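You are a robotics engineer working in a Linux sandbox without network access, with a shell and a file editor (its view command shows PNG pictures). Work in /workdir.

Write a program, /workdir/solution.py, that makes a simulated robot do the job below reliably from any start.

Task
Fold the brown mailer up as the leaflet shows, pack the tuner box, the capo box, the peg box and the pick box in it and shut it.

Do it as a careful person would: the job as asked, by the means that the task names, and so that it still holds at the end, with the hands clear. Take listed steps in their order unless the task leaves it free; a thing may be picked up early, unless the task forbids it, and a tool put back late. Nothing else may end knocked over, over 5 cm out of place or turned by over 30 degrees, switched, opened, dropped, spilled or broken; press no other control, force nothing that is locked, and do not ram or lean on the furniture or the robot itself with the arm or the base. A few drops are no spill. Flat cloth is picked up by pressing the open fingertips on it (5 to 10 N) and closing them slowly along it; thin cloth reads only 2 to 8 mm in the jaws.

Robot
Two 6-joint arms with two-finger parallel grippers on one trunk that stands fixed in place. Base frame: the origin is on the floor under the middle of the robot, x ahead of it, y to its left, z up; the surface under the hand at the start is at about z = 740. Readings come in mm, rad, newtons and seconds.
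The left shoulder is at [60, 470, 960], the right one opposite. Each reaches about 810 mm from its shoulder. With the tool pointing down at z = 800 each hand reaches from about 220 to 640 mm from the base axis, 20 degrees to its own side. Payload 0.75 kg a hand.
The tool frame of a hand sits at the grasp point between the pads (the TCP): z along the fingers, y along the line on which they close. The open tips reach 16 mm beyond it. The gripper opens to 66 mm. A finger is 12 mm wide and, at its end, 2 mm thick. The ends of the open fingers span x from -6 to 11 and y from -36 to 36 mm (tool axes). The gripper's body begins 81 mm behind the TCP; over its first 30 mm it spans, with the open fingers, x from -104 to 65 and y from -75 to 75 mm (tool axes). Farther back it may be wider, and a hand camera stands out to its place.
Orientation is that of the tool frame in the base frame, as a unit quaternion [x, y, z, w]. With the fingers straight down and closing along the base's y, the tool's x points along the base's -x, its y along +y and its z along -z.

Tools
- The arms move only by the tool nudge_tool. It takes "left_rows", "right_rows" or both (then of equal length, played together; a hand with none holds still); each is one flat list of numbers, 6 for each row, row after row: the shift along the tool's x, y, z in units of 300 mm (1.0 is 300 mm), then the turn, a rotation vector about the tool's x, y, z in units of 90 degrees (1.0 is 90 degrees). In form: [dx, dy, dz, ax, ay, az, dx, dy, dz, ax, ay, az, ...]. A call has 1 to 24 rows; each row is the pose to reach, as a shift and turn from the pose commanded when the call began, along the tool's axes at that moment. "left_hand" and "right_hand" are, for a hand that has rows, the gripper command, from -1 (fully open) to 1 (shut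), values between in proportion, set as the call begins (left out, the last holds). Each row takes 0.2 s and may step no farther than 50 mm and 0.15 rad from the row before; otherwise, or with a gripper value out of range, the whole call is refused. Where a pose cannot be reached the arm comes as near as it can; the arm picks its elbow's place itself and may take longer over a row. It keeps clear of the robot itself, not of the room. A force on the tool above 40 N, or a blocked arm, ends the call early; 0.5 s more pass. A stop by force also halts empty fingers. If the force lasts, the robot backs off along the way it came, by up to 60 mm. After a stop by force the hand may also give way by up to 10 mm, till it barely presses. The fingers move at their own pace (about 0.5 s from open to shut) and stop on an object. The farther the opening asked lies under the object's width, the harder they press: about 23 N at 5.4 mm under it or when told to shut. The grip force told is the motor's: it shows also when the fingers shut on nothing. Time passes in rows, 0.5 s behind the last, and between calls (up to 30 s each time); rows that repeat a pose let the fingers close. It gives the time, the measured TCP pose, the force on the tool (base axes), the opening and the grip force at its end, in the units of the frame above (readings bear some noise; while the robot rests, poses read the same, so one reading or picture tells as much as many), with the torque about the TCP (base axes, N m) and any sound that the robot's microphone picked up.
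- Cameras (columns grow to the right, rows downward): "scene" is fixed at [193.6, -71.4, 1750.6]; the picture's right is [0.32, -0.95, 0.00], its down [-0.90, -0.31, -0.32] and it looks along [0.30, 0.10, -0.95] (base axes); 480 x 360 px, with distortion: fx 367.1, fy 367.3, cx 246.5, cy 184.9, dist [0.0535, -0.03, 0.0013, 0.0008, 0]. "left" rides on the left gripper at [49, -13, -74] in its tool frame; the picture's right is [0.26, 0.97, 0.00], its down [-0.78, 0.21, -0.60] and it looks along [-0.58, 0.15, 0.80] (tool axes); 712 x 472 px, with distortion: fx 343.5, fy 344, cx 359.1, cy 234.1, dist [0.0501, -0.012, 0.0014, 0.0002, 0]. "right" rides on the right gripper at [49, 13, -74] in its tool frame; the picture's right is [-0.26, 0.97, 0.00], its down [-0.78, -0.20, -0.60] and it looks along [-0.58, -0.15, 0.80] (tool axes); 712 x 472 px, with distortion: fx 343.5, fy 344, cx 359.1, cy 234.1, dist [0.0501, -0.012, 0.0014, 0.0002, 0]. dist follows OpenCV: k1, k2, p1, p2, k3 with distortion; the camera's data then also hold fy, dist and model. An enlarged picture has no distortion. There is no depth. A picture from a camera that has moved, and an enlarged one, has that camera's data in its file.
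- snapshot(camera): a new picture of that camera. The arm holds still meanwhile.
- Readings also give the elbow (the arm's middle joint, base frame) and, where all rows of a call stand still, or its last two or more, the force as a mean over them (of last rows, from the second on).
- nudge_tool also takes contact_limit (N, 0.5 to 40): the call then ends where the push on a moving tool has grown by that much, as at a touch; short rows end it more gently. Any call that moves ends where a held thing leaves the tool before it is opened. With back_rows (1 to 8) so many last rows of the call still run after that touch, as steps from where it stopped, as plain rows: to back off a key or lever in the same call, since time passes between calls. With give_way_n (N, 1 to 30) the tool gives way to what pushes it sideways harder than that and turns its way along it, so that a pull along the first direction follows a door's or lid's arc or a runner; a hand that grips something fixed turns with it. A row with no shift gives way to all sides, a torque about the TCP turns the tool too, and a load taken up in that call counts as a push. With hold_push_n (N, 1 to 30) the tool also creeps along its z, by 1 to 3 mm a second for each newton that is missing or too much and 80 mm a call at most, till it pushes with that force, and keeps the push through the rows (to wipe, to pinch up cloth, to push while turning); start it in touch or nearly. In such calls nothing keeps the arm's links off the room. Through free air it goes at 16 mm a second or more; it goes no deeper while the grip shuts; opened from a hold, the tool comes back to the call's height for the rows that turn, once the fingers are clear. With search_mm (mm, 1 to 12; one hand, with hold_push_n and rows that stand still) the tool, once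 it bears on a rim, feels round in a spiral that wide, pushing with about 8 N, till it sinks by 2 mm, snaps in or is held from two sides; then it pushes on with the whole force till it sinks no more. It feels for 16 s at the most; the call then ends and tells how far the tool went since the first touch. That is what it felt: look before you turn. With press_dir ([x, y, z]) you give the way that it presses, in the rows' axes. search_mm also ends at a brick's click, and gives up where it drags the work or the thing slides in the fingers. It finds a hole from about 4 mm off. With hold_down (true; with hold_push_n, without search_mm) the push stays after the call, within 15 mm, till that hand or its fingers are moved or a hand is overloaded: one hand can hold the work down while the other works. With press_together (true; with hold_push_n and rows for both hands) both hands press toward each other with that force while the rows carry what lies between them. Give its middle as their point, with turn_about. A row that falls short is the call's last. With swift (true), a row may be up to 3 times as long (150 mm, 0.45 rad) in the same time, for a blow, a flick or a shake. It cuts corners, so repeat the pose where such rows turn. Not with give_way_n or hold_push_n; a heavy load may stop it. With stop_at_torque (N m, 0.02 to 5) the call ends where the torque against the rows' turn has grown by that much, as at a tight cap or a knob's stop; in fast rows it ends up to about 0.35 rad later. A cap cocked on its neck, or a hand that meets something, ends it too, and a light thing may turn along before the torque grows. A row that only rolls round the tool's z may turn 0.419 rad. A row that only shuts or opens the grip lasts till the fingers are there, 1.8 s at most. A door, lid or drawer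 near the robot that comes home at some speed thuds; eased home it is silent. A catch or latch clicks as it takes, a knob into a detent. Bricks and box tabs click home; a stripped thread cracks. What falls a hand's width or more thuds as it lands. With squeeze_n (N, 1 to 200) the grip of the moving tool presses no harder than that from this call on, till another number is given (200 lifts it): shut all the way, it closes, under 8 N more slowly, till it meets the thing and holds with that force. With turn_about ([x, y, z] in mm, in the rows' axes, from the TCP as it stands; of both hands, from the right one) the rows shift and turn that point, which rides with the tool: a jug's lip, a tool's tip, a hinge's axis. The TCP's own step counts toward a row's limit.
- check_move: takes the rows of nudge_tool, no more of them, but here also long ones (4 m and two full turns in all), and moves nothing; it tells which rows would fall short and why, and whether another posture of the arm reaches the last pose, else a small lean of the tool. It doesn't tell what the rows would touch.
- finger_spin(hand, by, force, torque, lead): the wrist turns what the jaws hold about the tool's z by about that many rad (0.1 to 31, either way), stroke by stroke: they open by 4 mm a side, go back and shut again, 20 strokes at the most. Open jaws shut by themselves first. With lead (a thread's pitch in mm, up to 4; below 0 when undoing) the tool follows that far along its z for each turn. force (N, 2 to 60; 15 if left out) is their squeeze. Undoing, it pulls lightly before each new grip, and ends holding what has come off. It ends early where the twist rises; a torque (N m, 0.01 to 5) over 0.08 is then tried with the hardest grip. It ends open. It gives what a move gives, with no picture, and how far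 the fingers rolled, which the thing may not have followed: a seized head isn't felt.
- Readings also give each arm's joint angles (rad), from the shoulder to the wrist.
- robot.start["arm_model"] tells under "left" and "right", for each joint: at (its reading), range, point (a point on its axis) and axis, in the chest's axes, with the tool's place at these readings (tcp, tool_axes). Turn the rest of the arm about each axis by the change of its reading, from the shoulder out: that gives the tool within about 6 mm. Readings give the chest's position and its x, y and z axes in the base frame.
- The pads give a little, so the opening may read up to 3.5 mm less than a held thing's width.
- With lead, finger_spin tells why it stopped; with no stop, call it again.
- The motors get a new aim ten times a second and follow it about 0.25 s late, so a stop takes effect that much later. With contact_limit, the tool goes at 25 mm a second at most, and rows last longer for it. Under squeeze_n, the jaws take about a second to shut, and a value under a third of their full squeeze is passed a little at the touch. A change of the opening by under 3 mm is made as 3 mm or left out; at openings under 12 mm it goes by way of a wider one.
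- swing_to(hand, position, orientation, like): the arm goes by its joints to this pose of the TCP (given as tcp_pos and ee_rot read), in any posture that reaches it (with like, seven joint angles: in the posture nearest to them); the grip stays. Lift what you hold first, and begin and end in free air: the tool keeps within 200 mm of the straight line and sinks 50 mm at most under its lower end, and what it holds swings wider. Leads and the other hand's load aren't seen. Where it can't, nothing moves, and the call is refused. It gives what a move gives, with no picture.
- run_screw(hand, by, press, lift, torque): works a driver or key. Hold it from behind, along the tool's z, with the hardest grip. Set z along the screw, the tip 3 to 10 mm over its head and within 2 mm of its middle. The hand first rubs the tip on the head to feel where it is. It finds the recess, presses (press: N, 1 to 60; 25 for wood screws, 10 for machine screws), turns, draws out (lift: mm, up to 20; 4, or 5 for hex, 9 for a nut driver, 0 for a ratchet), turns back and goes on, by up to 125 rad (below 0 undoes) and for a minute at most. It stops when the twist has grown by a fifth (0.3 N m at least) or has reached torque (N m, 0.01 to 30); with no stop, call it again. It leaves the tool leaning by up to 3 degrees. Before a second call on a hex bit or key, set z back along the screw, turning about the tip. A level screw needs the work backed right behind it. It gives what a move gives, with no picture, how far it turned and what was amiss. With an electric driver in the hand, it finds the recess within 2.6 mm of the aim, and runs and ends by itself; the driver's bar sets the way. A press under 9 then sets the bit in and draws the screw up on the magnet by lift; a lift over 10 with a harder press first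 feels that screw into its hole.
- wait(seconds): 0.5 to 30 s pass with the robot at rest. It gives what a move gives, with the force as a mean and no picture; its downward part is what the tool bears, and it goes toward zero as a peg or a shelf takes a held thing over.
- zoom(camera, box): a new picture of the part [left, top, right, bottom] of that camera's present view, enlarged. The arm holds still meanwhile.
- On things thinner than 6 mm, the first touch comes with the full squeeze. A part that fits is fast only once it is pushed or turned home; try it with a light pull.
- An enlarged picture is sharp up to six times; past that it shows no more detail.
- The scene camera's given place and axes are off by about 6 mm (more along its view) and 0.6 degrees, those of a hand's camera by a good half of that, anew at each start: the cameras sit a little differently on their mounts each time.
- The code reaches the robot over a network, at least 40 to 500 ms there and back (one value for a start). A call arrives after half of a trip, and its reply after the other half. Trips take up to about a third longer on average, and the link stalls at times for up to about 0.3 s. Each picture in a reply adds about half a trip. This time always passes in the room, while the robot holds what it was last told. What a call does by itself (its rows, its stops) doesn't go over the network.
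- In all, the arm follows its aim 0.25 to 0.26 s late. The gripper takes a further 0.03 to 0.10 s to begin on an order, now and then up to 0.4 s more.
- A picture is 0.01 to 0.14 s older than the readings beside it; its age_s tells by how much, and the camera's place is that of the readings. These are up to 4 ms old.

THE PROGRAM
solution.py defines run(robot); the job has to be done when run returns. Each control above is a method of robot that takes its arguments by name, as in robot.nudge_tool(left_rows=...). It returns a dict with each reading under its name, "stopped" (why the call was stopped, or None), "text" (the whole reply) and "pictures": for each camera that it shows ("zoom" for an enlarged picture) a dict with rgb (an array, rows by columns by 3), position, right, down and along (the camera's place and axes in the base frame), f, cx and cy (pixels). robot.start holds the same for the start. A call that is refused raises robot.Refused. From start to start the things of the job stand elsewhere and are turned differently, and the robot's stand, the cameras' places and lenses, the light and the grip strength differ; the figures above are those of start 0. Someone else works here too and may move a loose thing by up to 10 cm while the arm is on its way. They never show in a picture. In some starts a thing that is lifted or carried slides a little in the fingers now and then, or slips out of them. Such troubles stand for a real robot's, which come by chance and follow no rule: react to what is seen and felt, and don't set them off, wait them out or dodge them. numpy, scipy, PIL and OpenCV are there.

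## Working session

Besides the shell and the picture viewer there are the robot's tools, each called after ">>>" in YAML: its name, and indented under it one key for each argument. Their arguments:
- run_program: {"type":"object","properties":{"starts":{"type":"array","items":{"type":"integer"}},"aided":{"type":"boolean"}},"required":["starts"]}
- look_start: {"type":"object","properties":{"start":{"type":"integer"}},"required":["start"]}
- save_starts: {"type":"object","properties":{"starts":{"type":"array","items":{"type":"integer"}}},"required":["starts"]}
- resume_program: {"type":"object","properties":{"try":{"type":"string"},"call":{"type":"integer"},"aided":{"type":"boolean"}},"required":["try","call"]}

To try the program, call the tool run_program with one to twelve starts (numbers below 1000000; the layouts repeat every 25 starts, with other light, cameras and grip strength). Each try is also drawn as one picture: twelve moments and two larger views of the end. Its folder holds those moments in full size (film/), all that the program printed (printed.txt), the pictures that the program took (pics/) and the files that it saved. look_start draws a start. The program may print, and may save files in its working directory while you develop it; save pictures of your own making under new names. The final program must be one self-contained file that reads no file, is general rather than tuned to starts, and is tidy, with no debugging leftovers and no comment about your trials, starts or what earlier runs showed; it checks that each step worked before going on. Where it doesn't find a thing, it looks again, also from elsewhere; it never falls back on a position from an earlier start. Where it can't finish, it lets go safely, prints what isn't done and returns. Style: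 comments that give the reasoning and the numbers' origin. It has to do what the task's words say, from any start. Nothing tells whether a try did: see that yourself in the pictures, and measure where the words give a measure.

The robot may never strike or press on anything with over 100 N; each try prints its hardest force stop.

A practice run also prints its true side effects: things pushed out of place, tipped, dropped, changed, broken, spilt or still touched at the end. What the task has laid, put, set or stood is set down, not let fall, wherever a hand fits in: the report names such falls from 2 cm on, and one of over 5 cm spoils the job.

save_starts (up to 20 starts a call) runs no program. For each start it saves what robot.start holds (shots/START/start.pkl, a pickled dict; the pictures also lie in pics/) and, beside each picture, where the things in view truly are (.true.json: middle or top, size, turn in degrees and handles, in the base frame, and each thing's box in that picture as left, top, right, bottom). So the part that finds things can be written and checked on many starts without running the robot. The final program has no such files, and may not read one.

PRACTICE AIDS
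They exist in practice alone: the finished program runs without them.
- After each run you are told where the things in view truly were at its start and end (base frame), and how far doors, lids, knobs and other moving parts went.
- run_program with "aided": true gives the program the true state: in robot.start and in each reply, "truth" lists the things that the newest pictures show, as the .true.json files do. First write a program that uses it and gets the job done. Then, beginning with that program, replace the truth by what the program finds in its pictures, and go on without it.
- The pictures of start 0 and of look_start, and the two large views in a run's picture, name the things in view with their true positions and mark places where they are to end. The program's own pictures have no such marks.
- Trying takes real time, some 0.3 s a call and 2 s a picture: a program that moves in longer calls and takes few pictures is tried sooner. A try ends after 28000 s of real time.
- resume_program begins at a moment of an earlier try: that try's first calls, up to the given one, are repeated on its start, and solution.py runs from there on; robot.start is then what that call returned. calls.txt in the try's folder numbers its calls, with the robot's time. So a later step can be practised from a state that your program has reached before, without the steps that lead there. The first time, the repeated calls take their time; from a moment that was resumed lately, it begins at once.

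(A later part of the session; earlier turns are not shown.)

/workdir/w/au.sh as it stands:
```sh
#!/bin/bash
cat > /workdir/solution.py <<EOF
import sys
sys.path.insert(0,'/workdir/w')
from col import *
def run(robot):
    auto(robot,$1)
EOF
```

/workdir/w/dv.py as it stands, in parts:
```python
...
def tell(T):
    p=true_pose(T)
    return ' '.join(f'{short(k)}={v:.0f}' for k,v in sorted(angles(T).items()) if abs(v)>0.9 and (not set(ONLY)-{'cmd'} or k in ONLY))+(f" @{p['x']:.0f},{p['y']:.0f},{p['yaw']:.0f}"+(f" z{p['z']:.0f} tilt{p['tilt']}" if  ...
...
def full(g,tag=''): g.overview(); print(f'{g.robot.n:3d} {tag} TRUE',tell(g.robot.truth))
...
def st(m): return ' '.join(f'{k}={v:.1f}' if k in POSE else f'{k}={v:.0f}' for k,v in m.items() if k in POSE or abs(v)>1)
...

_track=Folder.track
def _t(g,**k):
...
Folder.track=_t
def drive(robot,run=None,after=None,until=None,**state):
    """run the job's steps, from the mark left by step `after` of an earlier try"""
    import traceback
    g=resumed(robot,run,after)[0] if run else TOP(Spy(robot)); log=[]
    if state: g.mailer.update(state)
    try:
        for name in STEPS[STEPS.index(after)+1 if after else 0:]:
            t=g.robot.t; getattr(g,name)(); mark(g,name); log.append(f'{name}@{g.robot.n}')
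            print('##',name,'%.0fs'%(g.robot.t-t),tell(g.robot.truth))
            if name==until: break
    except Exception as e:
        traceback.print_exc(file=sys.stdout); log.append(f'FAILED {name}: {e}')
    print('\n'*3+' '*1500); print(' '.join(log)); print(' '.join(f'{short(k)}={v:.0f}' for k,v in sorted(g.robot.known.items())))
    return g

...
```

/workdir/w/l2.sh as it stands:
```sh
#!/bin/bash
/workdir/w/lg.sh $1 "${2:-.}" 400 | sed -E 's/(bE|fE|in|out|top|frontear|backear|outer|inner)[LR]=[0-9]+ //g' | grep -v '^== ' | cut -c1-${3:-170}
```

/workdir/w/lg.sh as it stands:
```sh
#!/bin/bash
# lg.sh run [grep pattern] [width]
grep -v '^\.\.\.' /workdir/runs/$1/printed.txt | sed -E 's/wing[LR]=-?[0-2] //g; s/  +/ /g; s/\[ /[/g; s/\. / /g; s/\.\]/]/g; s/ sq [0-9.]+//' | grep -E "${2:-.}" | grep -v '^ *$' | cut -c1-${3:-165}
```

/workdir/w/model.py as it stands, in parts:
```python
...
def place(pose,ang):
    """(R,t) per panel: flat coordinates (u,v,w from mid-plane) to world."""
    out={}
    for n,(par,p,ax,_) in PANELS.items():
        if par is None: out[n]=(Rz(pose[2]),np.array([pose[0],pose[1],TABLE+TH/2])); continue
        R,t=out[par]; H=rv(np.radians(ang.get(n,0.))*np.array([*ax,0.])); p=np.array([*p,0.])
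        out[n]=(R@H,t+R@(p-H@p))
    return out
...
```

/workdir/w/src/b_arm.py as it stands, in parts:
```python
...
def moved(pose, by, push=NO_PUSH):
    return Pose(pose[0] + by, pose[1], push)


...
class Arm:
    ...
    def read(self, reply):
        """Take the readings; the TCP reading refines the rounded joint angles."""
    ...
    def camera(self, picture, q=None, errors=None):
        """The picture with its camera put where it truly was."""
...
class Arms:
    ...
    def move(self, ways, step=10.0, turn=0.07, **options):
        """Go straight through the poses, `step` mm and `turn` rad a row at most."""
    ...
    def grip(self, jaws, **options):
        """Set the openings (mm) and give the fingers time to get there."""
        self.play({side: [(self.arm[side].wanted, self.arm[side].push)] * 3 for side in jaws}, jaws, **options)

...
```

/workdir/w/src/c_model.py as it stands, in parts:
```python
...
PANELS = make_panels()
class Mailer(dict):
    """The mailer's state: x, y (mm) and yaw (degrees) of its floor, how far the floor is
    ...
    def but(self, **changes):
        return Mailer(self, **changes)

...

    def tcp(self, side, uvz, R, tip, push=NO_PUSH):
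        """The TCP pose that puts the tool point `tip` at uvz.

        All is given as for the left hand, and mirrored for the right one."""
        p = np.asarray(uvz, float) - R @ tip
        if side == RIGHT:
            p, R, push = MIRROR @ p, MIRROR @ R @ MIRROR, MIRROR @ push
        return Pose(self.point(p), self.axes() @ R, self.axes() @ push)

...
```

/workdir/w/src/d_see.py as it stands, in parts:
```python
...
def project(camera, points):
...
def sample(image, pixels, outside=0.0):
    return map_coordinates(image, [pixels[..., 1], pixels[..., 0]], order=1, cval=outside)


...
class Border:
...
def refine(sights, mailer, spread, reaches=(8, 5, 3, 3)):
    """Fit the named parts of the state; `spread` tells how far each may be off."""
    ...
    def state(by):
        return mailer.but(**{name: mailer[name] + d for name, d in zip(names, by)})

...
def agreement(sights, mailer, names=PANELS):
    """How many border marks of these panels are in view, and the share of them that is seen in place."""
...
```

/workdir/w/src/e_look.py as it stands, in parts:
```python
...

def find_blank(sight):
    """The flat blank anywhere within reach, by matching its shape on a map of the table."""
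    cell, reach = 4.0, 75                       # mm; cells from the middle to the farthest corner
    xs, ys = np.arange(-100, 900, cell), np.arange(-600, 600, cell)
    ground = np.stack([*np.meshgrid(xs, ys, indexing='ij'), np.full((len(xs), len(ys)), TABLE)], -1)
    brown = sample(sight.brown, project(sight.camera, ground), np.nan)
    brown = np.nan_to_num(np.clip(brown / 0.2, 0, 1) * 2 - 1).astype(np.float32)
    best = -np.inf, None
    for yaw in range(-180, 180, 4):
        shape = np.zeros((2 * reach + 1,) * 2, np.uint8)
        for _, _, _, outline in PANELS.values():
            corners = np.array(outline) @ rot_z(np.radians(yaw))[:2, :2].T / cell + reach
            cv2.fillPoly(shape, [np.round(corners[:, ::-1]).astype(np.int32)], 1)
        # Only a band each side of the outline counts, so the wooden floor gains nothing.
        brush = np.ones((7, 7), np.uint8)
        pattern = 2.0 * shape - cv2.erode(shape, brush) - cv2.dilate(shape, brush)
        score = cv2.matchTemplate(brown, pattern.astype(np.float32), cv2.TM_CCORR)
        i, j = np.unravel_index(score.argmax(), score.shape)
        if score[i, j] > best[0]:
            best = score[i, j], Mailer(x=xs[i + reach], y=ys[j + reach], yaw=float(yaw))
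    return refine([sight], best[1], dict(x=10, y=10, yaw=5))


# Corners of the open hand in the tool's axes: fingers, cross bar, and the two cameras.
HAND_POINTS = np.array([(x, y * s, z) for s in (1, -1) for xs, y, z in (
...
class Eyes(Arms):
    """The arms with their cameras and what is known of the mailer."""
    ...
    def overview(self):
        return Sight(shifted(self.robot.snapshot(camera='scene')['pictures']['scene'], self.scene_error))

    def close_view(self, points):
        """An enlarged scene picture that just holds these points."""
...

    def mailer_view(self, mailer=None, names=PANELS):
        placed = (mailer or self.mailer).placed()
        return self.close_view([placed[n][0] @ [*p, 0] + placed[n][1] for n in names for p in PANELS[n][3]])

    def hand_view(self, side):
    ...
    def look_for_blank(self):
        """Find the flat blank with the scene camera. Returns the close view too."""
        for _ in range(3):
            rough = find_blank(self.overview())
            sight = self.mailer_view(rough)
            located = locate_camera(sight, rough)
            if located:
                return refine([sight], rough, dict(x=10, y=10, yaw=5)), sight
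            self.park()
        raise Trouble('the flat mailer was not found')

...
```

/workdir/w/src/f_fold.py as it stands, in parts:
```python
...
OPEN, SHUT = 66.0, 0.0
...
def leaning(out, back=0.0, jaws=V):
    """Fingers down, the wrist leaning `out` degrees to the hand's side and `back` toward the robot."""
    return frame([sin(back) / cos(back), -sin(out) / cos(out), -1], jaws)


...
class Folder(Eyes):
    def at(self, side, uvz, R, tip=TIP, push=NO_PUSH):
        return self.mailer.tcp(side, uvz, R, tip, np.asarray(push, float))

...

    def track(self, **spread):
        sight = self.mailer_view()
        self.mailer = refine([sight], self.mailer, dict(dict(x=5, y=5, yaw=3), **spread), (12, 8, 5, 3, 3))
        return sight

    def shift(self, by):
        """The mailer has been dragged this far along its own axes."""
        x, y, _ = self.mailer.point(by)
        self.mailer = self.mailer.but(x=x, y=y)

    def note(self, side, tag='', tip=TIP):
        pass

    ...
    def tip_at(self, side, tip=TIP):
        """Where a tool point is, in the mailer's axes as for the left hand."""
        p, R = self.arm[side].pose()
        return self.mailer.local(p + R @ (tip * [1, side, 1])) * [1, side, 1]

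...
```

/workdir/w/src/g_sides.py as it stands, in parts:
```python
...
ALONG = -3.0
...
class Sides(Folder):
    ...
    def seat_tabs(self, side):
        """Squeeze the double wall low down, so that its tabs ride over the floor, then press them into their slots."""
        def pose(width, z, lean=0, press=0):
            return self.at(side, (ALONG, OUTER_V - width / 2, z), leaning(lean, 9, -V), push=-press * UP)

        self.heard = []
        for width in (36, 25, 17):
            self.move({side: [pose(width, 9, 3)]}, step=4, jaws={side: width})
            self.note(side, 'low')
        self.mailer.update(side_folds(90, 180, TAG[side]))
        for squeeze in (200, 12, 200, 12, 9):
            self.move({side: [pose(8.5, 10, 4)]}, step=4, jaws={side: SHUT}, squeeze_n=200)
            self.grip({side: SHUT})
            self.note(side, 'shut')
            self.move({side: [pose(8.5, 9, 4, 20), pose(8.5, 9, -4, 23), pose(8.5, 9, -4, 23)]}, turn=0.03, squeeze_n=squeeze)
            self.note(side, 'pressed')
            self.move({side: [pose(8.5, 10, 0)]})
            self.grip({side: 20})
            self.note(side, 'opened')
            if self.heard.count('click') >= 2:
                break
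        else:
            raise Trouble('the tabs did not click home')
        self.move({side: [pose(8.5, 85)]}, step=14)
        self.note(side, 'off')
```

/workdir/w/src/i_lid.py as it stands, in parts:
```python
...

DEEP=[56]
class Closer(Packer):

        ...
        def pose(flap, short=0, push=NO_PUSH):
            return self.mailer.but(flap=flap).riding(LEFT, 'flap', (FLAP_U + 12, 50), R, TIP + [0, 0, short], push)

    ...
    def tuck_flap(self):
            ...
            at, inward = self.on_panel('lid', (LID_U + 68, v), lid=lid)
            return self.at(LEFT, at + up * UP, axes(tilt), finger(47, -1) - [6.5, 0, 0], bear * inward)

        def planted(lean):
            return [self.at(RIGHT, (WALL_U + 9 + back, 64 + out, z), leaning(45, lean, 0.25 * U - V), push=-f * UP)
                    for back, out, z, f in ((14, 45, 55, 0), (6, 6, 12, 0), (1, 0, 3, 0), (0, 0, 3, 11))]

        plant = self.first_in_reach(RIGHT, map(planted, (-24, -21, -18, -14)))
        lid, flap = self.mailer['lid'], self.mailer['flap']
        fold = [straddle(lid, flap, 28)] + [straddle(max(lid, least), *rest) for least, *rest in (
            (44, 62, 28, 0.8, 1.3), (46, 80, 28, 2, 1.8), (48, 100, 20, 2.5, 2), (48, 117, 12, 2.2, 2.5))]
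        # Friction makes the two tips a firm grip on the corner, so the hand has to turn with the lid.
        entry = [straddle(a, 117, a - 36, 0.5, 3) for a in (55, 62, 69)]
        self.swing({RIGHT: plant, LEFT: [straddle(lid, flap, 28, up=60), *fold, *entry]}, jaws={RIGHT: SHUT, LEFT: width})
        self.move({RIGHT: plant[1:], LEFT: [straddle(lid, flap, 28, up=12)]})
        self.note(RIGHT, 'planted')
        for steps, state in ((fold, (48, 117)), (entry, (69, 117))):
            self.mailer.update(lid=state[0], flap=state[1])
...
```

>>> resume_program:
  try: "080_start7"
  call: 452
  aided: true

```text
start 7: the program ran to its end; ended at 1274 s after 30 calls; force stops 0; side effects: none; picture: runs/081_start7/film.png
truly, at the start (base frame, mm): brown mailer middle [355.0, -96.0, 741.0], turned -55.0 degrees; tuner box middle [465.0, 288.0, 750.0], turned -78.0 degrees; brown mailer inside top [359.0, -93.0, 743.0], turned -55.0 degrees; capo box middle [502.0, 169.0, 749.0], turned -88.0 degrees; peg box middle [635.0, -235.0, 750.0], turned -85.0 degrees; pick box middle [425.0, -340.0, 749.0], turned -114.0 degrees; brown mailer left back ear middle [358.0, 46.0, 741.0], turned to 0.0 degrees (shut 90.0, open 0.0); brown mailer right outer wall middle [425.0, -195.0, 741.0], turned to -0.0 degrees (shut 90.0, open 0.0); brown mailer right front ear middle [353.0, -237.0, 741.0], turned to -0.0 degrees (shut 90.0, open 0.0); brown mailer right wall top middle [444.0, -222.0, 741.0], turned to 0.0 degrees (shut 90.0, open 0.0); brown mailer left wall top middle [267.0, 30.0, 741.0], turned to 0.0 degrees (shut 90.0, open 0.0); brown mailer left inner wall middle [249.0, 56.0, 741.0], turned to 0.0 degrees (shut 90.0, open 0.0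); brown mailer left lid wing middle [433.0, 85.0, 741.0], turned to 0.0 degrees (shut 90.0, open 0.0); brown mailer left outer wall middle [285.0, 4.0, 741.0], turned to -0.0 degrees (shut 90.0, open 0.0); brown mailer front wall middle [287.0, -144.0, 741.0], turned to 0.0 degrees (shut 90.0, open 0.0); brown mailer right inner wall middle [462.0, -247.0, 741.0], turned to 0.0 degrees (shut 90.0, open 0.0)
truly, at the end (base frame, mm): brown mailer middle [452.0, -10.0, 741.0], turned -93.0 degrees; tuner box middle [436.0, 16.0, 753.0], turned -94.0 degrees; brown mailer inside top [456.0, -10.0, 743.0], turned -93.0 degrees; capo box middle [484.0, 31.0, 752.0], turned -101.0 degrees; peg box middle [475.0, -35.0, 753.0], turned -94.0 degrees; pick box middle [433.0, -47.0, 752.0], turned -90.0 degrees; brown mailer right wall top middle [447.0, -100.0, 799.0], turned to 81.4 degrees (shut 90.0, open 0.0); brown mailer right front ear middle [415.0, -98.0, 769.0], turned to 89.5 degrees (shut 90.0, open 0.0); brown mailer right outer wall middle [447.0, -103.0, 770.0], turned to 89.6 degrees (shut 90.0, open 0.0); brown mailer right inner wall middle [447.0, -96.0, 772.0], turned to 97.8 degrees (shut 90.0, open 0.0); brown mailer right lid wing middle [448.0, -92.0, 775.0], turned to 88.9 degrees (shut 90.0, open 0.0); brown mailer left wall top middle [457.0, 80.0, 799.0], turned to 80.1 degrees (shut 90.0, open 0.0); brown mailer right back ear middle [477.0, -101.0, 768.0], turned to 89.5 degrees (shut 90.0, open 0.0); brown mailer left front ear middle [425.0, 82.0, 769.0], turned to 89.5 degrees (shut 90.0, open 0.0); brown mailer left outer wall middle [457.0, 84.0, 770.0], turned to 89.6 degrees (shut 90.0, open 0.0); brown mailer left inner wall middle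 [457.0, 76.0, 772.0], turned to 99.1 degrees (shut 90.0, open 0.0)
truly, parts that move: brown mailer left back ear turns from 90 (shut) to 0 (open) degrees: 0 at the start, 0 to 0 on the way, 0 at the end; brown mailer right outer wall turns from 90 (shut) to 0 (open) degrees: -0 at the start, -0 to 89.6 on the way, 89.6 at the end; brown mailer right front ear turns from 90 (shut) to 0 (open) degrees: -0 at the start, -0 to 89.5 on the way, 89.5 at the end; brown mailer right wall top turns from 90 (shut) to 0 (open) degrees: 0 at the start, 0 to 81.4 on the way, 81.4 at the end; brown mailer left wall top turns from 90 (shut) to 0 (open) degrees: 0 at the start, 0 to 80.4 on the way, 80.1 at the end; brown mailer left inner wall turns from 90 (shut) to 0 (open) degrees: 0 at the start, 0 to 100.2 on the way, 99.1 at the end; brown mailer left lid wing turns from 90 (shut) to 0 (open) degrees: 0 at the start, -0.2 to 90 on the way, 88.9 at the end; brown mailer left outer wall turns from 90 (shut) to 0 (open) degrees: -0 at the start, -0 to 89.6 on the way, 89.6 at the end
ap=102 front=90 fER=90 inR=98 lid=72 outR=90 topR=81 wingR=88 @452,-10,-3
478 down l tip [-19.9 -52.3  55.7] lag [ 5.2 -1.7 10.1] F [ 8. -9.  6.] w 44.5 sq 0.0 back=91 bER=90 flap=88 front=89 fER=90 inR=98 lid=91 outR=90 topR=81 wingR=89 @452,-10,-3
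479 off l tip [-34.6 -59.1 122.9] lag [-0.  -0.9  5.4] F [-1.  1. -4.] w 44.9 sq 0.1 back=91 bER=90 flap=88 front=89 fER=90 inR=98 lid=91 outR=90 topR=81 wingR=89 @452,-10,-3
482 TRACK x=452.7 y=-15.7 yaw=-4.0 front=88 back=89 frontearR=90 backearR=90 frontearL=90 backearL=90 outerL=90 topL=83 innerL=97 outerR=90 topR=83 innerR=97 flap=89 lid=90 wingL=88 wingR=88 agree 253 0.51 | TRUE bER=90 fEL=90 fER=90 inL=99 inR=98 outL=90 outR=90 topL=80 topR=81 wingR=89 @452,-10,-3
== mark shut call 482
## shut 32s bER=90 fEL=90 fER=90 inL=99 inR=98 outL=90 outR=90 topL=80 topR=81 wingR=89 @452,-10,-3



                                                                                                                                                                                                                                                                                                                                                                                                                                                                                                                                                                                                                                                                                                                                                                                                                                                                                                                                                                                                                                                                                                                                                                                                                                                                                                                                                                                                                                                                                                                                                            
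make_wings@471 shut@482
back=91 bEL=90 bER=90 flap=88 front=89 fEL=90 fER=90 inL=99 inR=98 lid=91 outL=90 outR=90 topL=80 topR=81 wingL=89 wingR=89
```

```bash
cd /workdir; w/l2.sh 081_start7 | tail -20
```

```text
460 off l tip [-51.1 160.3 105.3] lag [-0.4 -0.4 1.5] F [-0 2 -3] w 10.7 flap=45 front=90 lid=51 wingL=88 wingR=91 @454,-10,-2
462 on lid l tip [-6 34.1 111.5] lag [-1.9 -4.1 2.8] F [-3 3 2] w 0.0 flap=45 lid=51 wingL=88 wingR=90 @454,-11,-3
462 holds r tip [-24.5 -80.6 76.8] lag [2.9 -0.9 1.1] F [0 0 3] w 1.8 flap=45 lid=51 wingL=88 wingR=90 @454,-11,-3
464 off r tip [-52.2 -155.5 107.1] lag [-0 1.6 -0.4] F [1 -1 -2] w 10.8 flap=45 front=90 lid=51 wingL=88 wingR=88 @453,-11,-2
465 pressed l tip [-8.3 36 104.5] lag [-3.1 -6 5.2] F [6 -3 3] w 0.0 flap=45 front=90 lid=56 wingL=88 wingR=88 @453,-11,-2
468 off l tip [7.1 30.1 164.6] lag [0 -0.1 3.7] F [-3 2 -3] w 0.0 back=91 flap=45 front=90 lid=46 wingL=88 wingR=88 @452,-11,-2
471 TRACK x=453.4 y=-17.2 yaw=-3.0 front=88 back=89 flap=41 lid=52 wingL=88 wingR=88 agree 215 0.55 | TRUE flap=45 wingL=88 wingR=88 @452,-11,-2
## make_wings 62s flap=45 wingL=88 wingR=88 @452,-11,-2
474 planted r tip [65.5 -66 3.7] lag [-1 2 -0.7] F [-3 1 20] w 0.0 back=91 flap=45 front=90 lid=45 wingR=88 @452,-11,-3
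475 flap l tip [-36.3 -56.4 93.8] lag [2 2.4 -1 ] F [-8 6 2] w 38.6 back=89 flap=118 front=90 lid=52 wingR=88 @452,-11,-3
475 stop r tip [65.5 -66 3.7] lag [-1 2 -0.7] F [7 7 18] w 0.0 back=89 flap=118 front=90 lid=52 wingR=88 @452,-11,-3
476 flap l tip [-44.4 -55.7 60.1] lag [3.9 1.7 3.9] F [3 -5 1] w 38.9 back=91 flap=118 front=90 lid=70 wingR=88 @452,-10,-3
476 stop r tip [65.5 -66 3.7] lag [-1 2 -0.7] F [6 6 18] w 0.0 back=91 flap=118 front=90 lid=70 wingR=88 @452,-10,-3
477 in l tip [-15.5 -54.8 77.9] lag [4.6 0.8 3.7] F [-1 1 3] w 45.1 back=91 flap=102 front=90 lid=72 wingR=88 @452,-10,-3
478 down l tip [-19.9 -52.3 55.7] lag [5.2 -1.7 10.1] F [8 -9 6] w 44.5 back=91 flap=88 front=89 lid=91 wingR=89 @452,-10,-3
479 off l tip [-34.6 -59.1 122.9] lag [-0 -0.9 5.4] F [-1 1 -4] w 44.9 back=91 flap=88 front=89 lid=91 wingR=89 @452,-10,-3
482 TRACK x=452.7 y=-15.7 yaw=-4.0 front=88 back=89 flap=89 lid=90 wingL=88 wingR=88 agree 253 0.51 | TRUE wingR=89 @452,-10,-3
## shut 32s wingR=89 @452,-10,-3
make_wings@471 shut@482
back=91 flap=88 front=89 lid=91 wingL=89 wingR=89
```

```bash
cd /workdir/w; python - <<'E'
p='src/i_lid.py'; s=open(p).read()
s=s.replace("DEEP=[56]\n","").replace("DEEP[0]","56")
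s=s.replace("        lid, flap = self.mailer['lid'], self.mailer['flap']\n","        lid, flap = np.clip(self.mailer['lid'] - 4, 40, 54), self.mailer['flap']\n")
open(p,'w').write(s)
p='src/g_sides.py'; s=open(p).read()
s=s.replace('''            self.move({side: [pose(8.5, 10, 0)]})
            self.grip({side: 20})
''','''            self.move({side: [pose(8.5, 10, 0)]})
            middle = self.tip_at(side)[1]
            self.grip({side: 20})
''').replace('''        self.move({side: [pose(8.5, 85)]}, step=14)
        self.note(side, 'off')
''','''        # The tabs click a millimetre short of home; a press on the wall's top does the rest.
        top = [self.at(side, (ALONG, middle - 1, z), leaning(0, 9, -V), push=-f * UP) for z, f in ((76, 0), (62, 0), (59, 9))]
        self.move({side: top[:1]}, step=14)
        self.grip({side: SHUT})
        self.move({side: top[1:]}, step=5)
        self.note(side, 'top')
        self.move({side: [top[1], moved(top[0], 12 * UP)]})
        self.note(side, 'off')
''')
open(p,'w').write(s)
E
./au.sh "'077_*','make_left'"
```

```text
(no output)
```

>>> resume_program:
  try: "077_start1"
  call: 273
  aided: true

```text
start 1: the program ran to its end; ended at 1193 s after 175 calls; force stops 0; side effects: none; picture: runs/082_start1/film.png
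truly, at the start (base frame, mm): brown mailer middle [323.0, -29.0, 741.0], turned -101.0 degrees; tuner box middle [378.0, 284.0, 750.0], turned -118.0 degrees; brown mailer inside top [327.0, -30.0, 743.0], turned -101.0 degrees; capo box middle [513.0, 248.0, 749.0], turned -106.0 degrees; peg box middle [564.0, -276.0, 750.0], turned -86.0 degrees; pick box middle [352.0, -281.0, 749.0], turned -80.0 degrees; brown mailer left inner wall middle [360.0, 152.0, 741.0], turned to 0.0 degrees (shut 90.0, open 0.0); brown mailer left wall top middle [354.0, 122.0, 741.0], turned to 0.0 degrees (shut 90.0, open 0.0); brown mailer left outer wall middle [347.0, 90.0, 741.0], turned to -0.0 degrees (shut 90.0, open 0.0); brown mailer left back ear middle [427.0, 66.0, 741.0], turned to 0.0 degrees (shut 90.0, open 0.0); brown mailer left front ear middle [265.0, 99.0, 741.0], turned to -0.0 degrees (shut 90.0, open 0.0); brown mailer left lid wing middle [508.0, 38.0, 741.0], turned to 0.0 degrees (shut 90.0, open 0.0); brown mailer right outer wall middle [299.0, -149.0, 741.0], turned to -0.0 degrees (shut 90.0, open 0.0); brown mailer right wall top middle [292.0, -180.0, 741.0], turned to 0.0 degrees (shut 90.0, open 0.0); brown mailer right inner wall middle [286.0, -211.0, 741.0], turned to 0.0 degrees (shut 90.0, open 0.0); brown mailer right back ear middle [381.0, -158.0, 741.0], turned to 0.0 degrees (shut 90.0, open 0.0)
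truly, at the end (base frame, mm): brown mailer middle [448.0, -16.0, 741.0], turned -93.0 degrees; tuner box middle [433.0, 8.0, 753.0], turned -93.0 degrees; capo box middle [479.0, 20.0, 752.0], turned -103.0 degrees; peg box middle [471.0, -45.0, 753.0], turned -93.0 degrees; pick box middle [430.0, -59.0, 752.0], turned -90.0 degrees; brown mailer right wall top middle [443.0, -107.0, 799.0], turned to 85.1 degrees (shut 90.0, open 0.0); brown mailer right front ear middle [412.0, -105.0, 769.0], turned to 89.5 degrees (shut 90.0, open 0.0); brown mailer right outer wall middle [443.0, -110.0, 770.0], turned to 89.5 degrees (shut 90.0, open 0.0); brown mailer right inner wall middle [443.0, -103.0, 771.0], turned to 94.2 degrees (shut 90.0, open 0.0); brown mailer right lid wing middle [444.0, -99.0, 775.0], turned to 88.9 degrees (shut 90.0, open 0.0); brown mailer left wall top middle [452.0, 74.0, 799.0], turned to 82.4 degrees (shut 90.0, open 0.0); brown mailer right back ear middle [474.0, -108.0, 768.0], turned to 89.5 degrees (shut 90.0, open 0.0); brown mailer left front ear middle [421.0, 75.0, 769.0], turned to 89.5 degrees (shut 90.0, open 0.0); brown mailer left outer wall middle [452.0, 77.0, 770.0], turned to 89.6 degrees (shut 90.0, open 0.0); brown mailer left inner wall middle [452.0, 70.0, 771.0], turned to 96.8 degrees (shut 90.0, open 0.0); brown mailer left lid wing middle [452.0, 66.0, 775.0], turned to 88.9 degrees (shut 90.0, open 0.0)
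truly, parts that move: brown mailer left inner wall turns from 90 (shut) to 0 (open) degrees: 0 at the start, 0 to 107.2 on the way, 96.8 at the end; brown mailer left wall top turns from 90 (shut) to 0 (open) degrees: 0 at the start, -0.4 to 91.9 on the way, 82.4 at the end; brown mailer left outer wall turns from 90 (shut) to 0 (open) degrees: -0 at the start, -0.2 to 90.7 on the way, 89.6 at the end; brown mailer left back ear turns from 90 (shut) to 0 (open) degrees: 0 at the start, -9.6 to 147.2 on the way, 89.5 at the end; brown mailer left front ear turns from 90 (shut) to 0 (open) degrees: -0 at the start, -26.2 to 149.2 on the way, 89.5 at the end; brown mailer left lid wing turns from 90 (shut) to 0 (open) degrees: 0 at the start, 0 to 90.6 on the way, 88.9 at the end; brown mailer right outer wall turns from 90 (shut) to 0 (open) degrees: -0 at the start, -0.3 to 90.4 on the way, 89.5 at the end; brown mailer right wall top turns from 90 (shut) to 0 (open) degrees: 0 at the start, -0.9 to 98.4 on the way, 85.1 at the end
wingR=88 @448,-17,-3
444 down l tip [-19.8 -51.2  56.3] lag [ 5.2 -2.8  9.4] F [-4.  4.  3.] w 43.7 sq 0.2 back=91 bER=90 flap=88 front=89 fER=90 inR=94 lid=91 outR=90 topR=85 wingR=89 @448,-16,-3
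445 off l tip [-36.  -60.1 123.9] lag [1.4 0.1 4.4] F [-4.  5. -2.] w 43.6 sq 0.0 back=91 bER=90 flap=88 front=89 fER=90 inR=94 lid=91 outR=90 topR=85 wingR=89 @448,-16,-3
448 TRACK x=443.1 y=-16.1 yaw=-2.7 front=88 back=89 frontearR=90 backearR=90 frontearL=90 backearL=90 outerL=90 topL=83 innerL=97 outerR=90 topR=83 innerR=97 flap=89 lid=90 wingL=88 wingR=88 agree 245 0.44 | TRUE bER=90 fEL=90 fER=90 inL=97 inR=94 outL=90 outR=90 topL=82 topR=85 wingR=89 @448,-16,-3
== mark shut call 448
## shut 32s bER=90 fEL=90 fER=90 inL=97 inR=94 outL=90 outR=90 topL=82 topR=85 wingR=89 @448,-16,-3



                                                                                                                                                                                                                                                                                                                                                                                                                                                                                                                                                                                                                                                                                                                                                                                                                                                                                                                                                                                                                                                                                                                                                                                                                                                                                                                                                                                                                                                                                                                                                            
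make_right@334 pack@395 place_for_lid@406 make_flap@418 make_wings@437 shut@448
back=91 bEL=90 bER=90 flap=88 front=89 fEL=90 fER=90 inL=97 inR=94 lid=91 outL=90 outR=90 topL=82 topR=85 wingL=89 wingR=89
```

```bash
cd /workdir; w/lg.sh 082_start1 ' (top|off|opened|pressed|shut) r|!!' 200 | head; w/l2.sh 082_start1 | tail -20
```

```text
281 pressed r tip [-4.1 -181.3 2.4] lag [1.1 0.9 -0.7] F [-3 -6 17] w 57.4 back=88 bEL=90 front=88 fEL=90 inL=97 outL=90 topL=82 @395,22,0
324 shut r tip [-2.7 -88.3 11.9] lag [-0.3 -0.8 -1.9] F [-2 -2 0] w 8.5 back=88 bER=90 front=88 fER=90 inL=97 inR=104 outR=90 topR=76 @390,7,0 z747 tilt3
 !! call 325 heard: click, click
325 pressed r tip [-4.1 -88.6 7.7] lag [1.1 -0.5 1.3] F [-0 -2 24] w 8.6 back=89 bER=90 front=89 fER=90 inL=97 inR=98 outR=90 topR=82 @390,7,0
327 opened r tip [-4.1 -88.9 8.2] lag [1.1 -0.2 1.8] F [1 1 -2] w 20.5 back=89 bER=90 front=89 fER=90 inL=97 inR=96 outR=90 topR=83 @390,6,-1
330 top r tip [-4.4 -87.8 61 ] lag [1.4 0.1 -2 ] F [-1 -1 13] w 0.0 back=89 bER=90 front=89 fER=90 inR=94 outR=90 topR=85 @390,6,-1
331 off r tip [-4.6 -88.9 85.3] lag [1.6 1.2 2.7] F [-1 -2 -3] w 0.0 back=89 bER=90 front=89 fER=90 inR=94 outR=90 topR=85 @390,6,-1
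430 off r tip [-52.9 -155.3 103.8] lag [0.7 1.4 2.8] F [1 1 -2] w 11.0 flap=44 fEL=90 fER=90 inL=97 lid=51 outL=90 topL=82 topR=85 wingL=88 wingR=88 @453,-20,-3
426 off l tip [-51.9 158.4 105.1] lag [0.5 1.6 1.6] F [0 -2 -3] w 10.9 flap=44 front=90 lid=52 wingL=88 wingR=91 @454,-18,-3
428 on lid l tip [-8.3 34.2 109.1] lag [0.4 -4.2 5.2] F [-1 1 0] w 0.0 flap=44 lid=52 wingL=88 wingR=91 @455,-19,-3
428 holds r tip [-26.4 -79.4 75.5] lag [4.7 -2.1 2.3] F [-1 0 3] w 2.2 flap=44 lid=52 wingL=88 wingR=91 @455,-19,-3
430 off r tip [-52.9 -155.3 103.8] lag [0.7 1.4 2.8] F [1 1 -2] w 11.0 flap=44 lid=51 wingL=88 wingR=88 @453,-20,-3
431 pressed l tip [-9.6 36.4 102.2] lag [-1.8 -6.4 7.5] F [1 -1 1] w 0.0 flap=44 lid=54 wingL=88 wingR=88 @450,-19,-2
434 off l tip [5.6 30.3 163.2] lag [1.5 -0.3 5 ] F [-3 1 -4] w 0.0 back=91 flap=44 lid=43 wingL=87 wingR=87 @449,-19,-1
437 TRACK x=444.5 y=-18.8 yaw=-1.1 front=88 back=89 flap=54 lid=48 wingL=88 wingR=88 agree 260 0.44 | TRUE flap=44 wingL=87 wingR=87 @449,-19,-1
## make_wings 62s flap=44 wingL=87 wingR=87 @449,-19,-1
440 planted r tip [66.6 -67.6 4.3] lag [-2.1 3.6 -1.3] F [6 5 19] w 0.0 back=91 flap=44 front=90 lid=42 wingR=87 @449,-19,-1
441 flap l tip [-34.7 -54.9 98.2] lag [2.8 0.9 0.2] F [-7 5 2] w 38.6 back=91 flap=119 front=90 lid=48 wingR=88 @449,-19,-2
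441 stop r tip [66.8 -67.6 4.3] lag [-2.3 3.6 -1.3] F [6 4 19] w 0.0 back=91 flap=119 front=90 lid=48 wingR=88 @449,-19,-2
442 flap l tip [-43 -53.7 59.2] lag [2.5 -0.3 4.9] F [-1 -3 0] w 39.1 back=91 flap=118 front=90 lid=70 wingR=88 @450,-18,-2
442 stop r tip [66.7 -67.5 4.3] lag [-2.2 3.5 -1.3] F [4 3 20] w 0.0 back=91 flap=118 front=90 lid=70 wingR=88 @450,-18,-2
443 in l tip [-15.6 -52.7 78 ] lag [4.8 -1.3 3.6] F [-6 9 2] w 43.8 back=91 flap=102 front=90 lid=73 wingR=88 @448,-17,-3
444 down l tip [-19.8 -51.2 56.3] lag [5.2 -2.8 9.4] F [-4 4 3] w 43.7 back=91 flap=88 front=89 lid=91 wingR=89 @448,-16,-3
445 off l tip [-36 -60.1 123.9] lag [1.4 0.1 4.4] F [-4 5 -2] w 43.6 back=91 flap=88 front=89 lid=91 wingR=89 @448,-16,-3
448 TRACK x=443.1 y=-16.1 yaw=-2.7 front=88 back=89 flap=89 lid=90 wingL=88 wingR=88 agree 245 0.44 | TRUE wingR=89 @448,-16,-3
## shut 32s wingR=89 @448,-16,-3
make_right@334 pack@395 place_for_lid@406 make_flap@418 make_wings@437 shut@448
back=91 flap=88 front=89 lid=91 wingL=89 wingR=89
```

```bash
cd /workdir; sed -i 's/middle - 1, z), leaning(0, 9, -V), push=-f \* UP) for z, f in ((76, 0), (62, 0), (59, 9))/middle - 2.5, z), leaning(0, 9, -V), push=-f * UP) for z, f in ((76, 0), (62, 0), (59, 17))/' w/src/g_sides.py; sed -i 's/pressing(56)/pressing(57.5)/; s/lid=56)/lid=57.5)/; s/np.linspace(52, 56, 4)/(55, 57.5)/; s/for a in (56, 48, 38)/for a in (57.5, 48, 38)/' w/src/i_lid.py; grep -n "57.5" w/src/i_lid.py | cut -c1-120; grep '^##' runs/077_start7/printed.txt | cut -c1-30 | tr '\n' ' '; grep '^== ' runs/077_start7/printed.txt | tr '\n' ' '; grep -h 'sees\|put \|!!' runs/077_start7/printed.txt | cut -c1-110
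```

```text
89:        self.swing({LEFT: [pressing(52, up=50), pressing(57.5)]}, jaws={LEFT: SHUT})
94:        self.mailer.update(wingL=88, wingR=88, lid=57.5)
95:        self.move({LEFT: [pressing(a, 4) for a in (55, 57.5)]}, step=5)
100:        self.move({LEFT: [pressing(a) for a in (57.5, 48, 38)] + [pressing(38, up=40)]}, step=4)
## get_ready 88s  @355,-96,35 ## clear_table 89s  @355,-96,3 ## place_blank 38s  @343,71,-5 ## fold_front 90s front=90 fEL ## make_back 88s bEL=-10 fEL=- ## place_for_sides 17s bEL=-10 ## make_ears 148s fEL=75 fER=7 ## make_left 198s bEL=90 fEL=9 ## make_right 157s bEL=90 fEL= ## pack 202s bEL=90 fEL=90 fER ## place_for_lid 30s fEL=90 fE ## make_flap 34s fEL=90 fER=90 ## make_wings 49s fEL=90 fER=9 ## shut 34s fEL=90 fER=90 inL= == mark get_ready call 45 == mark clear_table call 85 == mark place_blank call 102 == mark fold_front call 133 == mark make_back call 164 == mark place_for_sides call 170 == mark make_ears call 208 == mark make_left call 286 == mark make_right call 347 == mark pack call 429 == mark place_for_lid call 440 == mark make_flap call 452 == mark make_wings call 464 == mark shut call 475  51 sees pick box [ 420.8 -343.8  749. ] -25 miss 0.28 r tip [ -83.9 -238.6   88.1] lag [ 1.4 -0.4 -0.1] F [-4
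 60 sees tuner box [470.5 281.7 750. ] 12 miss 0.34 l tip [309.8 250.4  90.2] lag [ 0.4 -0.5 -0.2] F [-3.  3. 
 69 sees capo box [505.3 162.7 749. ] 1 miss 0.27 l tip [271.3 133.1  89.7] lag [ 0.3 -0.5 -1.7] F [-3.  7. -0
 78 sees peg box [ 633.9 -241.3  750. ] 4 miss 0.23 r tip [ 127.7 -262.5   88.8] lag [-0.1  0.9 -2.7] F [-5.  
  !! call 264 STOP stopped in row 4 (left hand): the held thing left the tool; the commanded pose is now the m
  !! call 280 heard: click, click
  !! call 334 STOP stopped in row 4 (right hand): the held thing left the tool; the commanded pose is now the 
  !! call 341 heard: click, click
350 sees capo box [498.9 404.6 749. ] -0 miss 0.34 l tip [ 71.4 394.6  76.9] lag [ 1.3 -0.3  1.1] F [-1.  0. -
360 sees capo box [504.  462.8 749. ] -5 miss 0.23 l tip [114.7 450.   88.1] lag [ 0.7 -0.9 -0.1] F [-3.  1. -
371 sees capo box [498.5 403.8 749. ] 0 miss 0.36 l tip [ 69.8 388.8  76.9] lag [1.2 0.8 1.1] F [-1.  1. -1.] 
379 put capo box at [25.4 17.5 12. ] miss 0.42 l tip [-13.1  16.2  77.2] lag [0.3 0.8 3.8] F [-0. -1. -3.] w 5
388 sees peg box [ 496.6 -406.6  750. ] 0 miss 0.32 r tip [  70.8 -415.1   80.1] lag [-0.6 -0.6 -0.1] F [ 2.  
396 put peg box at [ 24.5 -24.5  13. ] miss 0.60 r tip [-14.6 -23.4  80.3] lag [1.8 1.4 2.7] F [-2. -3. -2.] w
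402 sees pick box [ 397.5 -404.6  749. ] -1 miss 1.36 r tip [  -1.3 -415.9   88.2] lag [ 0.5  0.5 -0.8] F [-2.
410 put pick box at [-16.8 -18.6  12. ] miss 0.31 r tip [-25.1 -18.   88.3] lag [0.3 1.  2.1] F [ 4.  7. -1.] 
419 sees tuner box [397.9 403.8 750. ] 0 miss 0.33 l tip [  1.1 394.7  88.5] lag [ 0.6 -0.1  1. ] F [ 2.  0. -
426 put tuner box at [-15.  22.  13.] miss 0.80 l tip [-25.2  23.1  89.6] lag [ 0.4 -1.1  2.8] F [-1.  3. -2.]
```

```bash
cd /workdir; w/l2.sh 077_start7 '^(34[89]|35[0-9]|36[0-9]|37[0-2]) ' 130;  w/lg.sh 077_start7 '^(25[5-9]|26[0-9]) |call 26' 200
```

```text
350 sees capo box [498.9 404.6 749 ] -0 miss 0.34 l tip [71.4 394.6 76.9] lag [1.3 -0.3 1.1] F [-1 0 -2] w 66.0 @388,16,1
351 down l tip [118 393.1 19.6] lag [-7.5 0.8 -11.6] F [-7 1 13] w 66.0 back=89 @388,16,1
360 sees capo box [504 462.8 749 ] -5 miss 0.23 l tip [114.7 450 88.1] lag [0.7 -0.9 -0.1] F [-3 1 -1] w 66.0 @388,16,1
361 down l tip [113.8 452.2 8.1] lag [1.9 -0.2 -0.1] F [-3 -0 1] w 66.0 @388,16,1
362 gripped l tip [114.1 452.1 8.2] lag [1.6 -0.2 -0.2] F [-2 1 1] w 32.8 @388,16,1
363 carried l tip [110.2 393.9 37.5] lag [1.3 0.4 0.5] F [-5 1 -1] w 32.8 back=89 @388,16,1
364 carried l tip [109.2 393.9 8.1] lag [2.3 0.3 -0.1] F [-2 0 4] w 32.8 back=89 @388,16,1
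371 sees capo box [498.5 403.8 749 ] 0 miss 0.36 l tip [69.8 388.8 76.9] lag [1.2 0.8 1.1] F [-1 1 -1] w 65.8 back=89 @388,16,1
372 down l tip [110.7 394 8.3] lag [-0.7 -1 -0.3] F [1 1 -1] w 65.8 back=89 @388,16,1
255 pinch l tip [-3.7 46.7 55.2] lag [0.7 -3.5 3.6] F [-1 2 1] w 54.9 back=83 bEL=90 bER=86 front=84 fEL=90 fER=74 inL=29 outL=90 topL=73 @394,29,1
256 pinch l tip [-2.9 47.2 41 ] lag [-0.1 -3.2 2.7] F [2 -0 2] w 52.0 back=84 bEL=90 bER=86 front=84 fEL=90 fER=74 inL=34 outL=90 topL=85 @394,29,1
257 pinch l tip [-2 56 25.3] lag [-1 -5.2 2.7] F [-3 2 1] w 45.0 back=84 bEL=90 bER=86 front=84 fEL=90 fER=74 inL=50 outL=90 topL=90 @394,29,1
261 pinch l tip [-1.2 70.2 16.6] lag [-1.8 -7.8 2.8] F [-1 -0 1] w 29.5 back=84 bEL=89 bER=86 front=84 fEL=89 inL=64 outL=89 topL=92 @394,36,0
262 low l tip [-1.5 77.8 10.1] lag [-1.5 -2.5 -1.1] F [-3 4 -0] w 35.8 back=84 bEL=89 bER=86 front=84 fEL=89 inL=60 outL=88 topL=92 @394,30,0
263 low l tip [-3.2 80.8 8.3] lag [0.2 -0 0.7] F [0 -1 -0] w 24.8 back=84 bEL=89 bER=86 front=84 fEL=89 inL=72 outL=89 topL=91 @391,28,0
 !! call 264 STOP stopped in row 4 (left hand): the held thing left the tool; the commanded pose is now the measured one
267 low l tip [-4.5 85.2 8.6] lag [1.5 -0.4 0.4] F [-4 4 0] w 17.1 back=84 bEL=89 bER=86 front=84 fEL=89 inL=106 outL=90 topL=70 @392,27,0
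269 shut l tip [-3.6 89.4 8.6] lag [0.6 -0.4 1.4] F [-1 0 1] w 8.1 back=84 bEL=90 bER=86 front=84 fEL=90 inL=110 outL=90 topL=70 @392,29,0 z747 tilt4
```

```bash
cd /workdir/w; cp -r src bak/082; python - <<'E'
p='src/e_look.py'; s=open(p).read()
a=s.index("def find_blank(sight):"); b=s.index("# Corners of the open hand")
s=s[:a]+'''def find_mailer(sight, like, turns):
    """The mailer anywhere within reach, folded like this one, by matching its outline on a map of the table."""
    cell, reach = 4.0, 80                       # mm; cells from the middle to the farthest corner
    xs, ys = np.arange(-120, 920, cell), np.arange(-620, 620, cell)
    ground = np.stack([*np.meshgrid(xs, ys, indexing='ij'), np.full((len(xs), len(ys)), TABLE)], -1)
    brown = sample(sight.brown, project(sight.camera, ground), np.nan)
    brown = np.nan_to_num(np.clip(brown / 0.2, 0, 1) * 2 - 1).astype(np.float32)
    eye = sight.camera['position']

    def match(guess):
        shape = np.zeros((2 * reach + 1,) * 2, np.uint8)
        for corners in guess.outlines():
            corners = eye + (corners - eye) * (TABLE - eye[2]) / (corners[:, 2:] - eye[2])
            cells = (corners[:, 1::-1] - [guess['y'], guess['x']]) / cell + reach
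            cv2.fillPoly(shape, [np.round(cells).astype(np.int32)], 1)
        # Only a band each side of the outline counts, so the wooden floor gains nothing.
        brush = np.ones((7, 7), np.uint8)
        pattern = 2.0 * shape - cv2.erode(shape, brush) - cv2.dilate(shape, brush)
        score = cv2.matchTemplate(brown, pattern.astype(np.float32), cv2.TM_CCORR)
        i, j = np.unravel_index(score.argmax(), score.shape)
        return score[i, j], guess.but(x=xs[i + reach], y=ys[j + reach])

    # What stands up looks a little different from place to place: match again near the first find.
    for _ in range(2):
        like = max((match(like.but(yaw=like['yaw'] + turn)) for turn in turns), key=lambda found: found[0])[1]
        turns = range(-8, 9, 2)
    return refine([sight], like, dict(x=10, y=10, yaw=5))


'''+s[b:]
s=s.replace('''    def mailer_view(self, mailer=None, names=PANELS):
        placed = (mailer or self.mailer).placed()
        return self.close_view([placed[n][0] @ [*p, 0] + placed[n][1] for n in names for p in PANELS[n][3]])
''','''    def mailer_view(self, *states):
        return self.close_view(np.vstack([corners for state in states for corners in state.outlines()]))

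    def track(self, *others, **spread):
        """Fit the mailer's pose, and the folds named in `spread`, to a new picture.

        `others` are changes of state that may also have come about; the one that explains
        most edges is taken. Returns the share of its edges that are seen in place."""
        def best_fit(mailer):
            states = [mailer.but(**changes) for changes in ({}, *others)]
            sight = self.mailer_view(*states)
            fits = [refine([sight], state, dict(dict(x=5, y=5, yaw=3), **spread), (12, 8, 5, 3, 3)) for state in states]
            return max(((*agreement([sight], fit), fit) for fit in fits), key=merit)

        def merit(fit):
            return fit[0] * (fit[1] - 0.2)

        fit = best_fit(self.mailer)
        if fit[1] < 0.42:                       # a true fit has 0.4 to 0.9, a false one under 0.3
            fit = max(fit, best_fit(find_mailer(self.overview(), fit[2], range(-48, 49, 4))), key=merit)
        self.mailer = fit[2]
        return fit[1]
''')
s=s.replace("rough = find_blank(self.overview())","rough = find_mailer(self.overview(), Mailer(x=340.0), range(-180, 180, 4))")
open(p,'w').write(s)

p='src/c_model.py'; s=open(p).read()
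s=s.replace('''    def tcp(self, side, uvz''','''    def outlines(self):
        """The corners of each panel in the room."""
        return [np.array(PANELS[name][3]) @ R[:, :2].T + t for name, (R, t) in self.placed().items()]

    def tcp(self, side, uvz''')
open(p,'w').write(s)

p='src/f_fold.py'; s=open(p).read()
a=s.index("    def track(self, **spread):"); b=s.index("    def shift(self, by):")
s=s[:a]+s[b:]
open(p,'w').write(s)

p='dv.py'; s=open(p).read()
a=s.index("_track=Folder.track"); b=s.index("def drive(")
s=s[:a]+'''_track=Eyes.track; _mv=Eyes.mailer_view; LAST=[None]
def _m(g,*a): LAST[0]=_mv(g,*(a or [g.mailer])); return LAST[0]
Eyes.mailer_view=_m
def _t(g,*o,**k):
    n=g.robot.n; r=_track(g,*o,**k); print(f'{g.robot.n:3d} TRACK'+'(refound)'*(g.robot.n>n+1),st(g.mailer),'agree %.2f'%r,'| TRUE',tell(g.robot.truth))
    pickle.dump((LAST[0].camera,g.mailer,g.robot.truth),open(f'pic_{g.robot.n:03d}.pkl','wb')); return r
Folder.track=_t
'''+s[b:]
open(p,'w').write(s)
E
ls ../runs/082_start1/pics | tail -20; ls ../runs/077_start7/pics | grep scene | head -40 | tr '\n' ' '; cat ../runs/077_start7/pics/$(ls ../runs/077_start7/pics | grep 'scene.*json' | tail -1) | head -c 700; ls ../runs/077_start7/film
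```

```text
416_right.json
416_right.png
422_right.json
422_right.png
431_right.json
431_right.png
440_left.json
440_left.png
447_left.json
447_left.png
451_zoom.json
451_zoom.png
462_zoom.json
462_zoom.png
475_zoom.json
475_zoom.png
495_zoom.json
495_zoom.png
506_zoom.json
506_zoom.png
000_scene.json 000_scene.png 004_scene.json 004_scene.png 055_scene.json 055_scene.png 057_scene.json 057_scene.png 058_scene.json 058_scene.png 059_scene.json 059_scene.png 060_scene.json 060_scene.png 108_scene.json 108_scene.png 118_scene.json 118_scene.png 126_scene.json 126_scene.png 407_scene.json 407_scene.png 409_scene.json 409_scene.png 419_scene.json 419_scene.png {"position": [231.3, -247.4, 1738.4], "right": [0.7332, -0.68, 0.0], "down": [-0.6403, -0.6903, -0.3369], "along": [0.2291, 0.247, -0.9415], "f": 392.3, "cx": 246.5, "cy": 184.9, "fy": 392.6, "dist": [0.0535, -0.03, 0.0013, 0.0008, 0], "model": "radial", "age_s": 0.037}00_0s.png
01_56s.png
02_91s.png
03_141s.png
04_200s.png
05_303s.png
06_501s.png
07_624s.png
08_772s.png
09_936s.png
10_1063s.png
11_1262s.png
```

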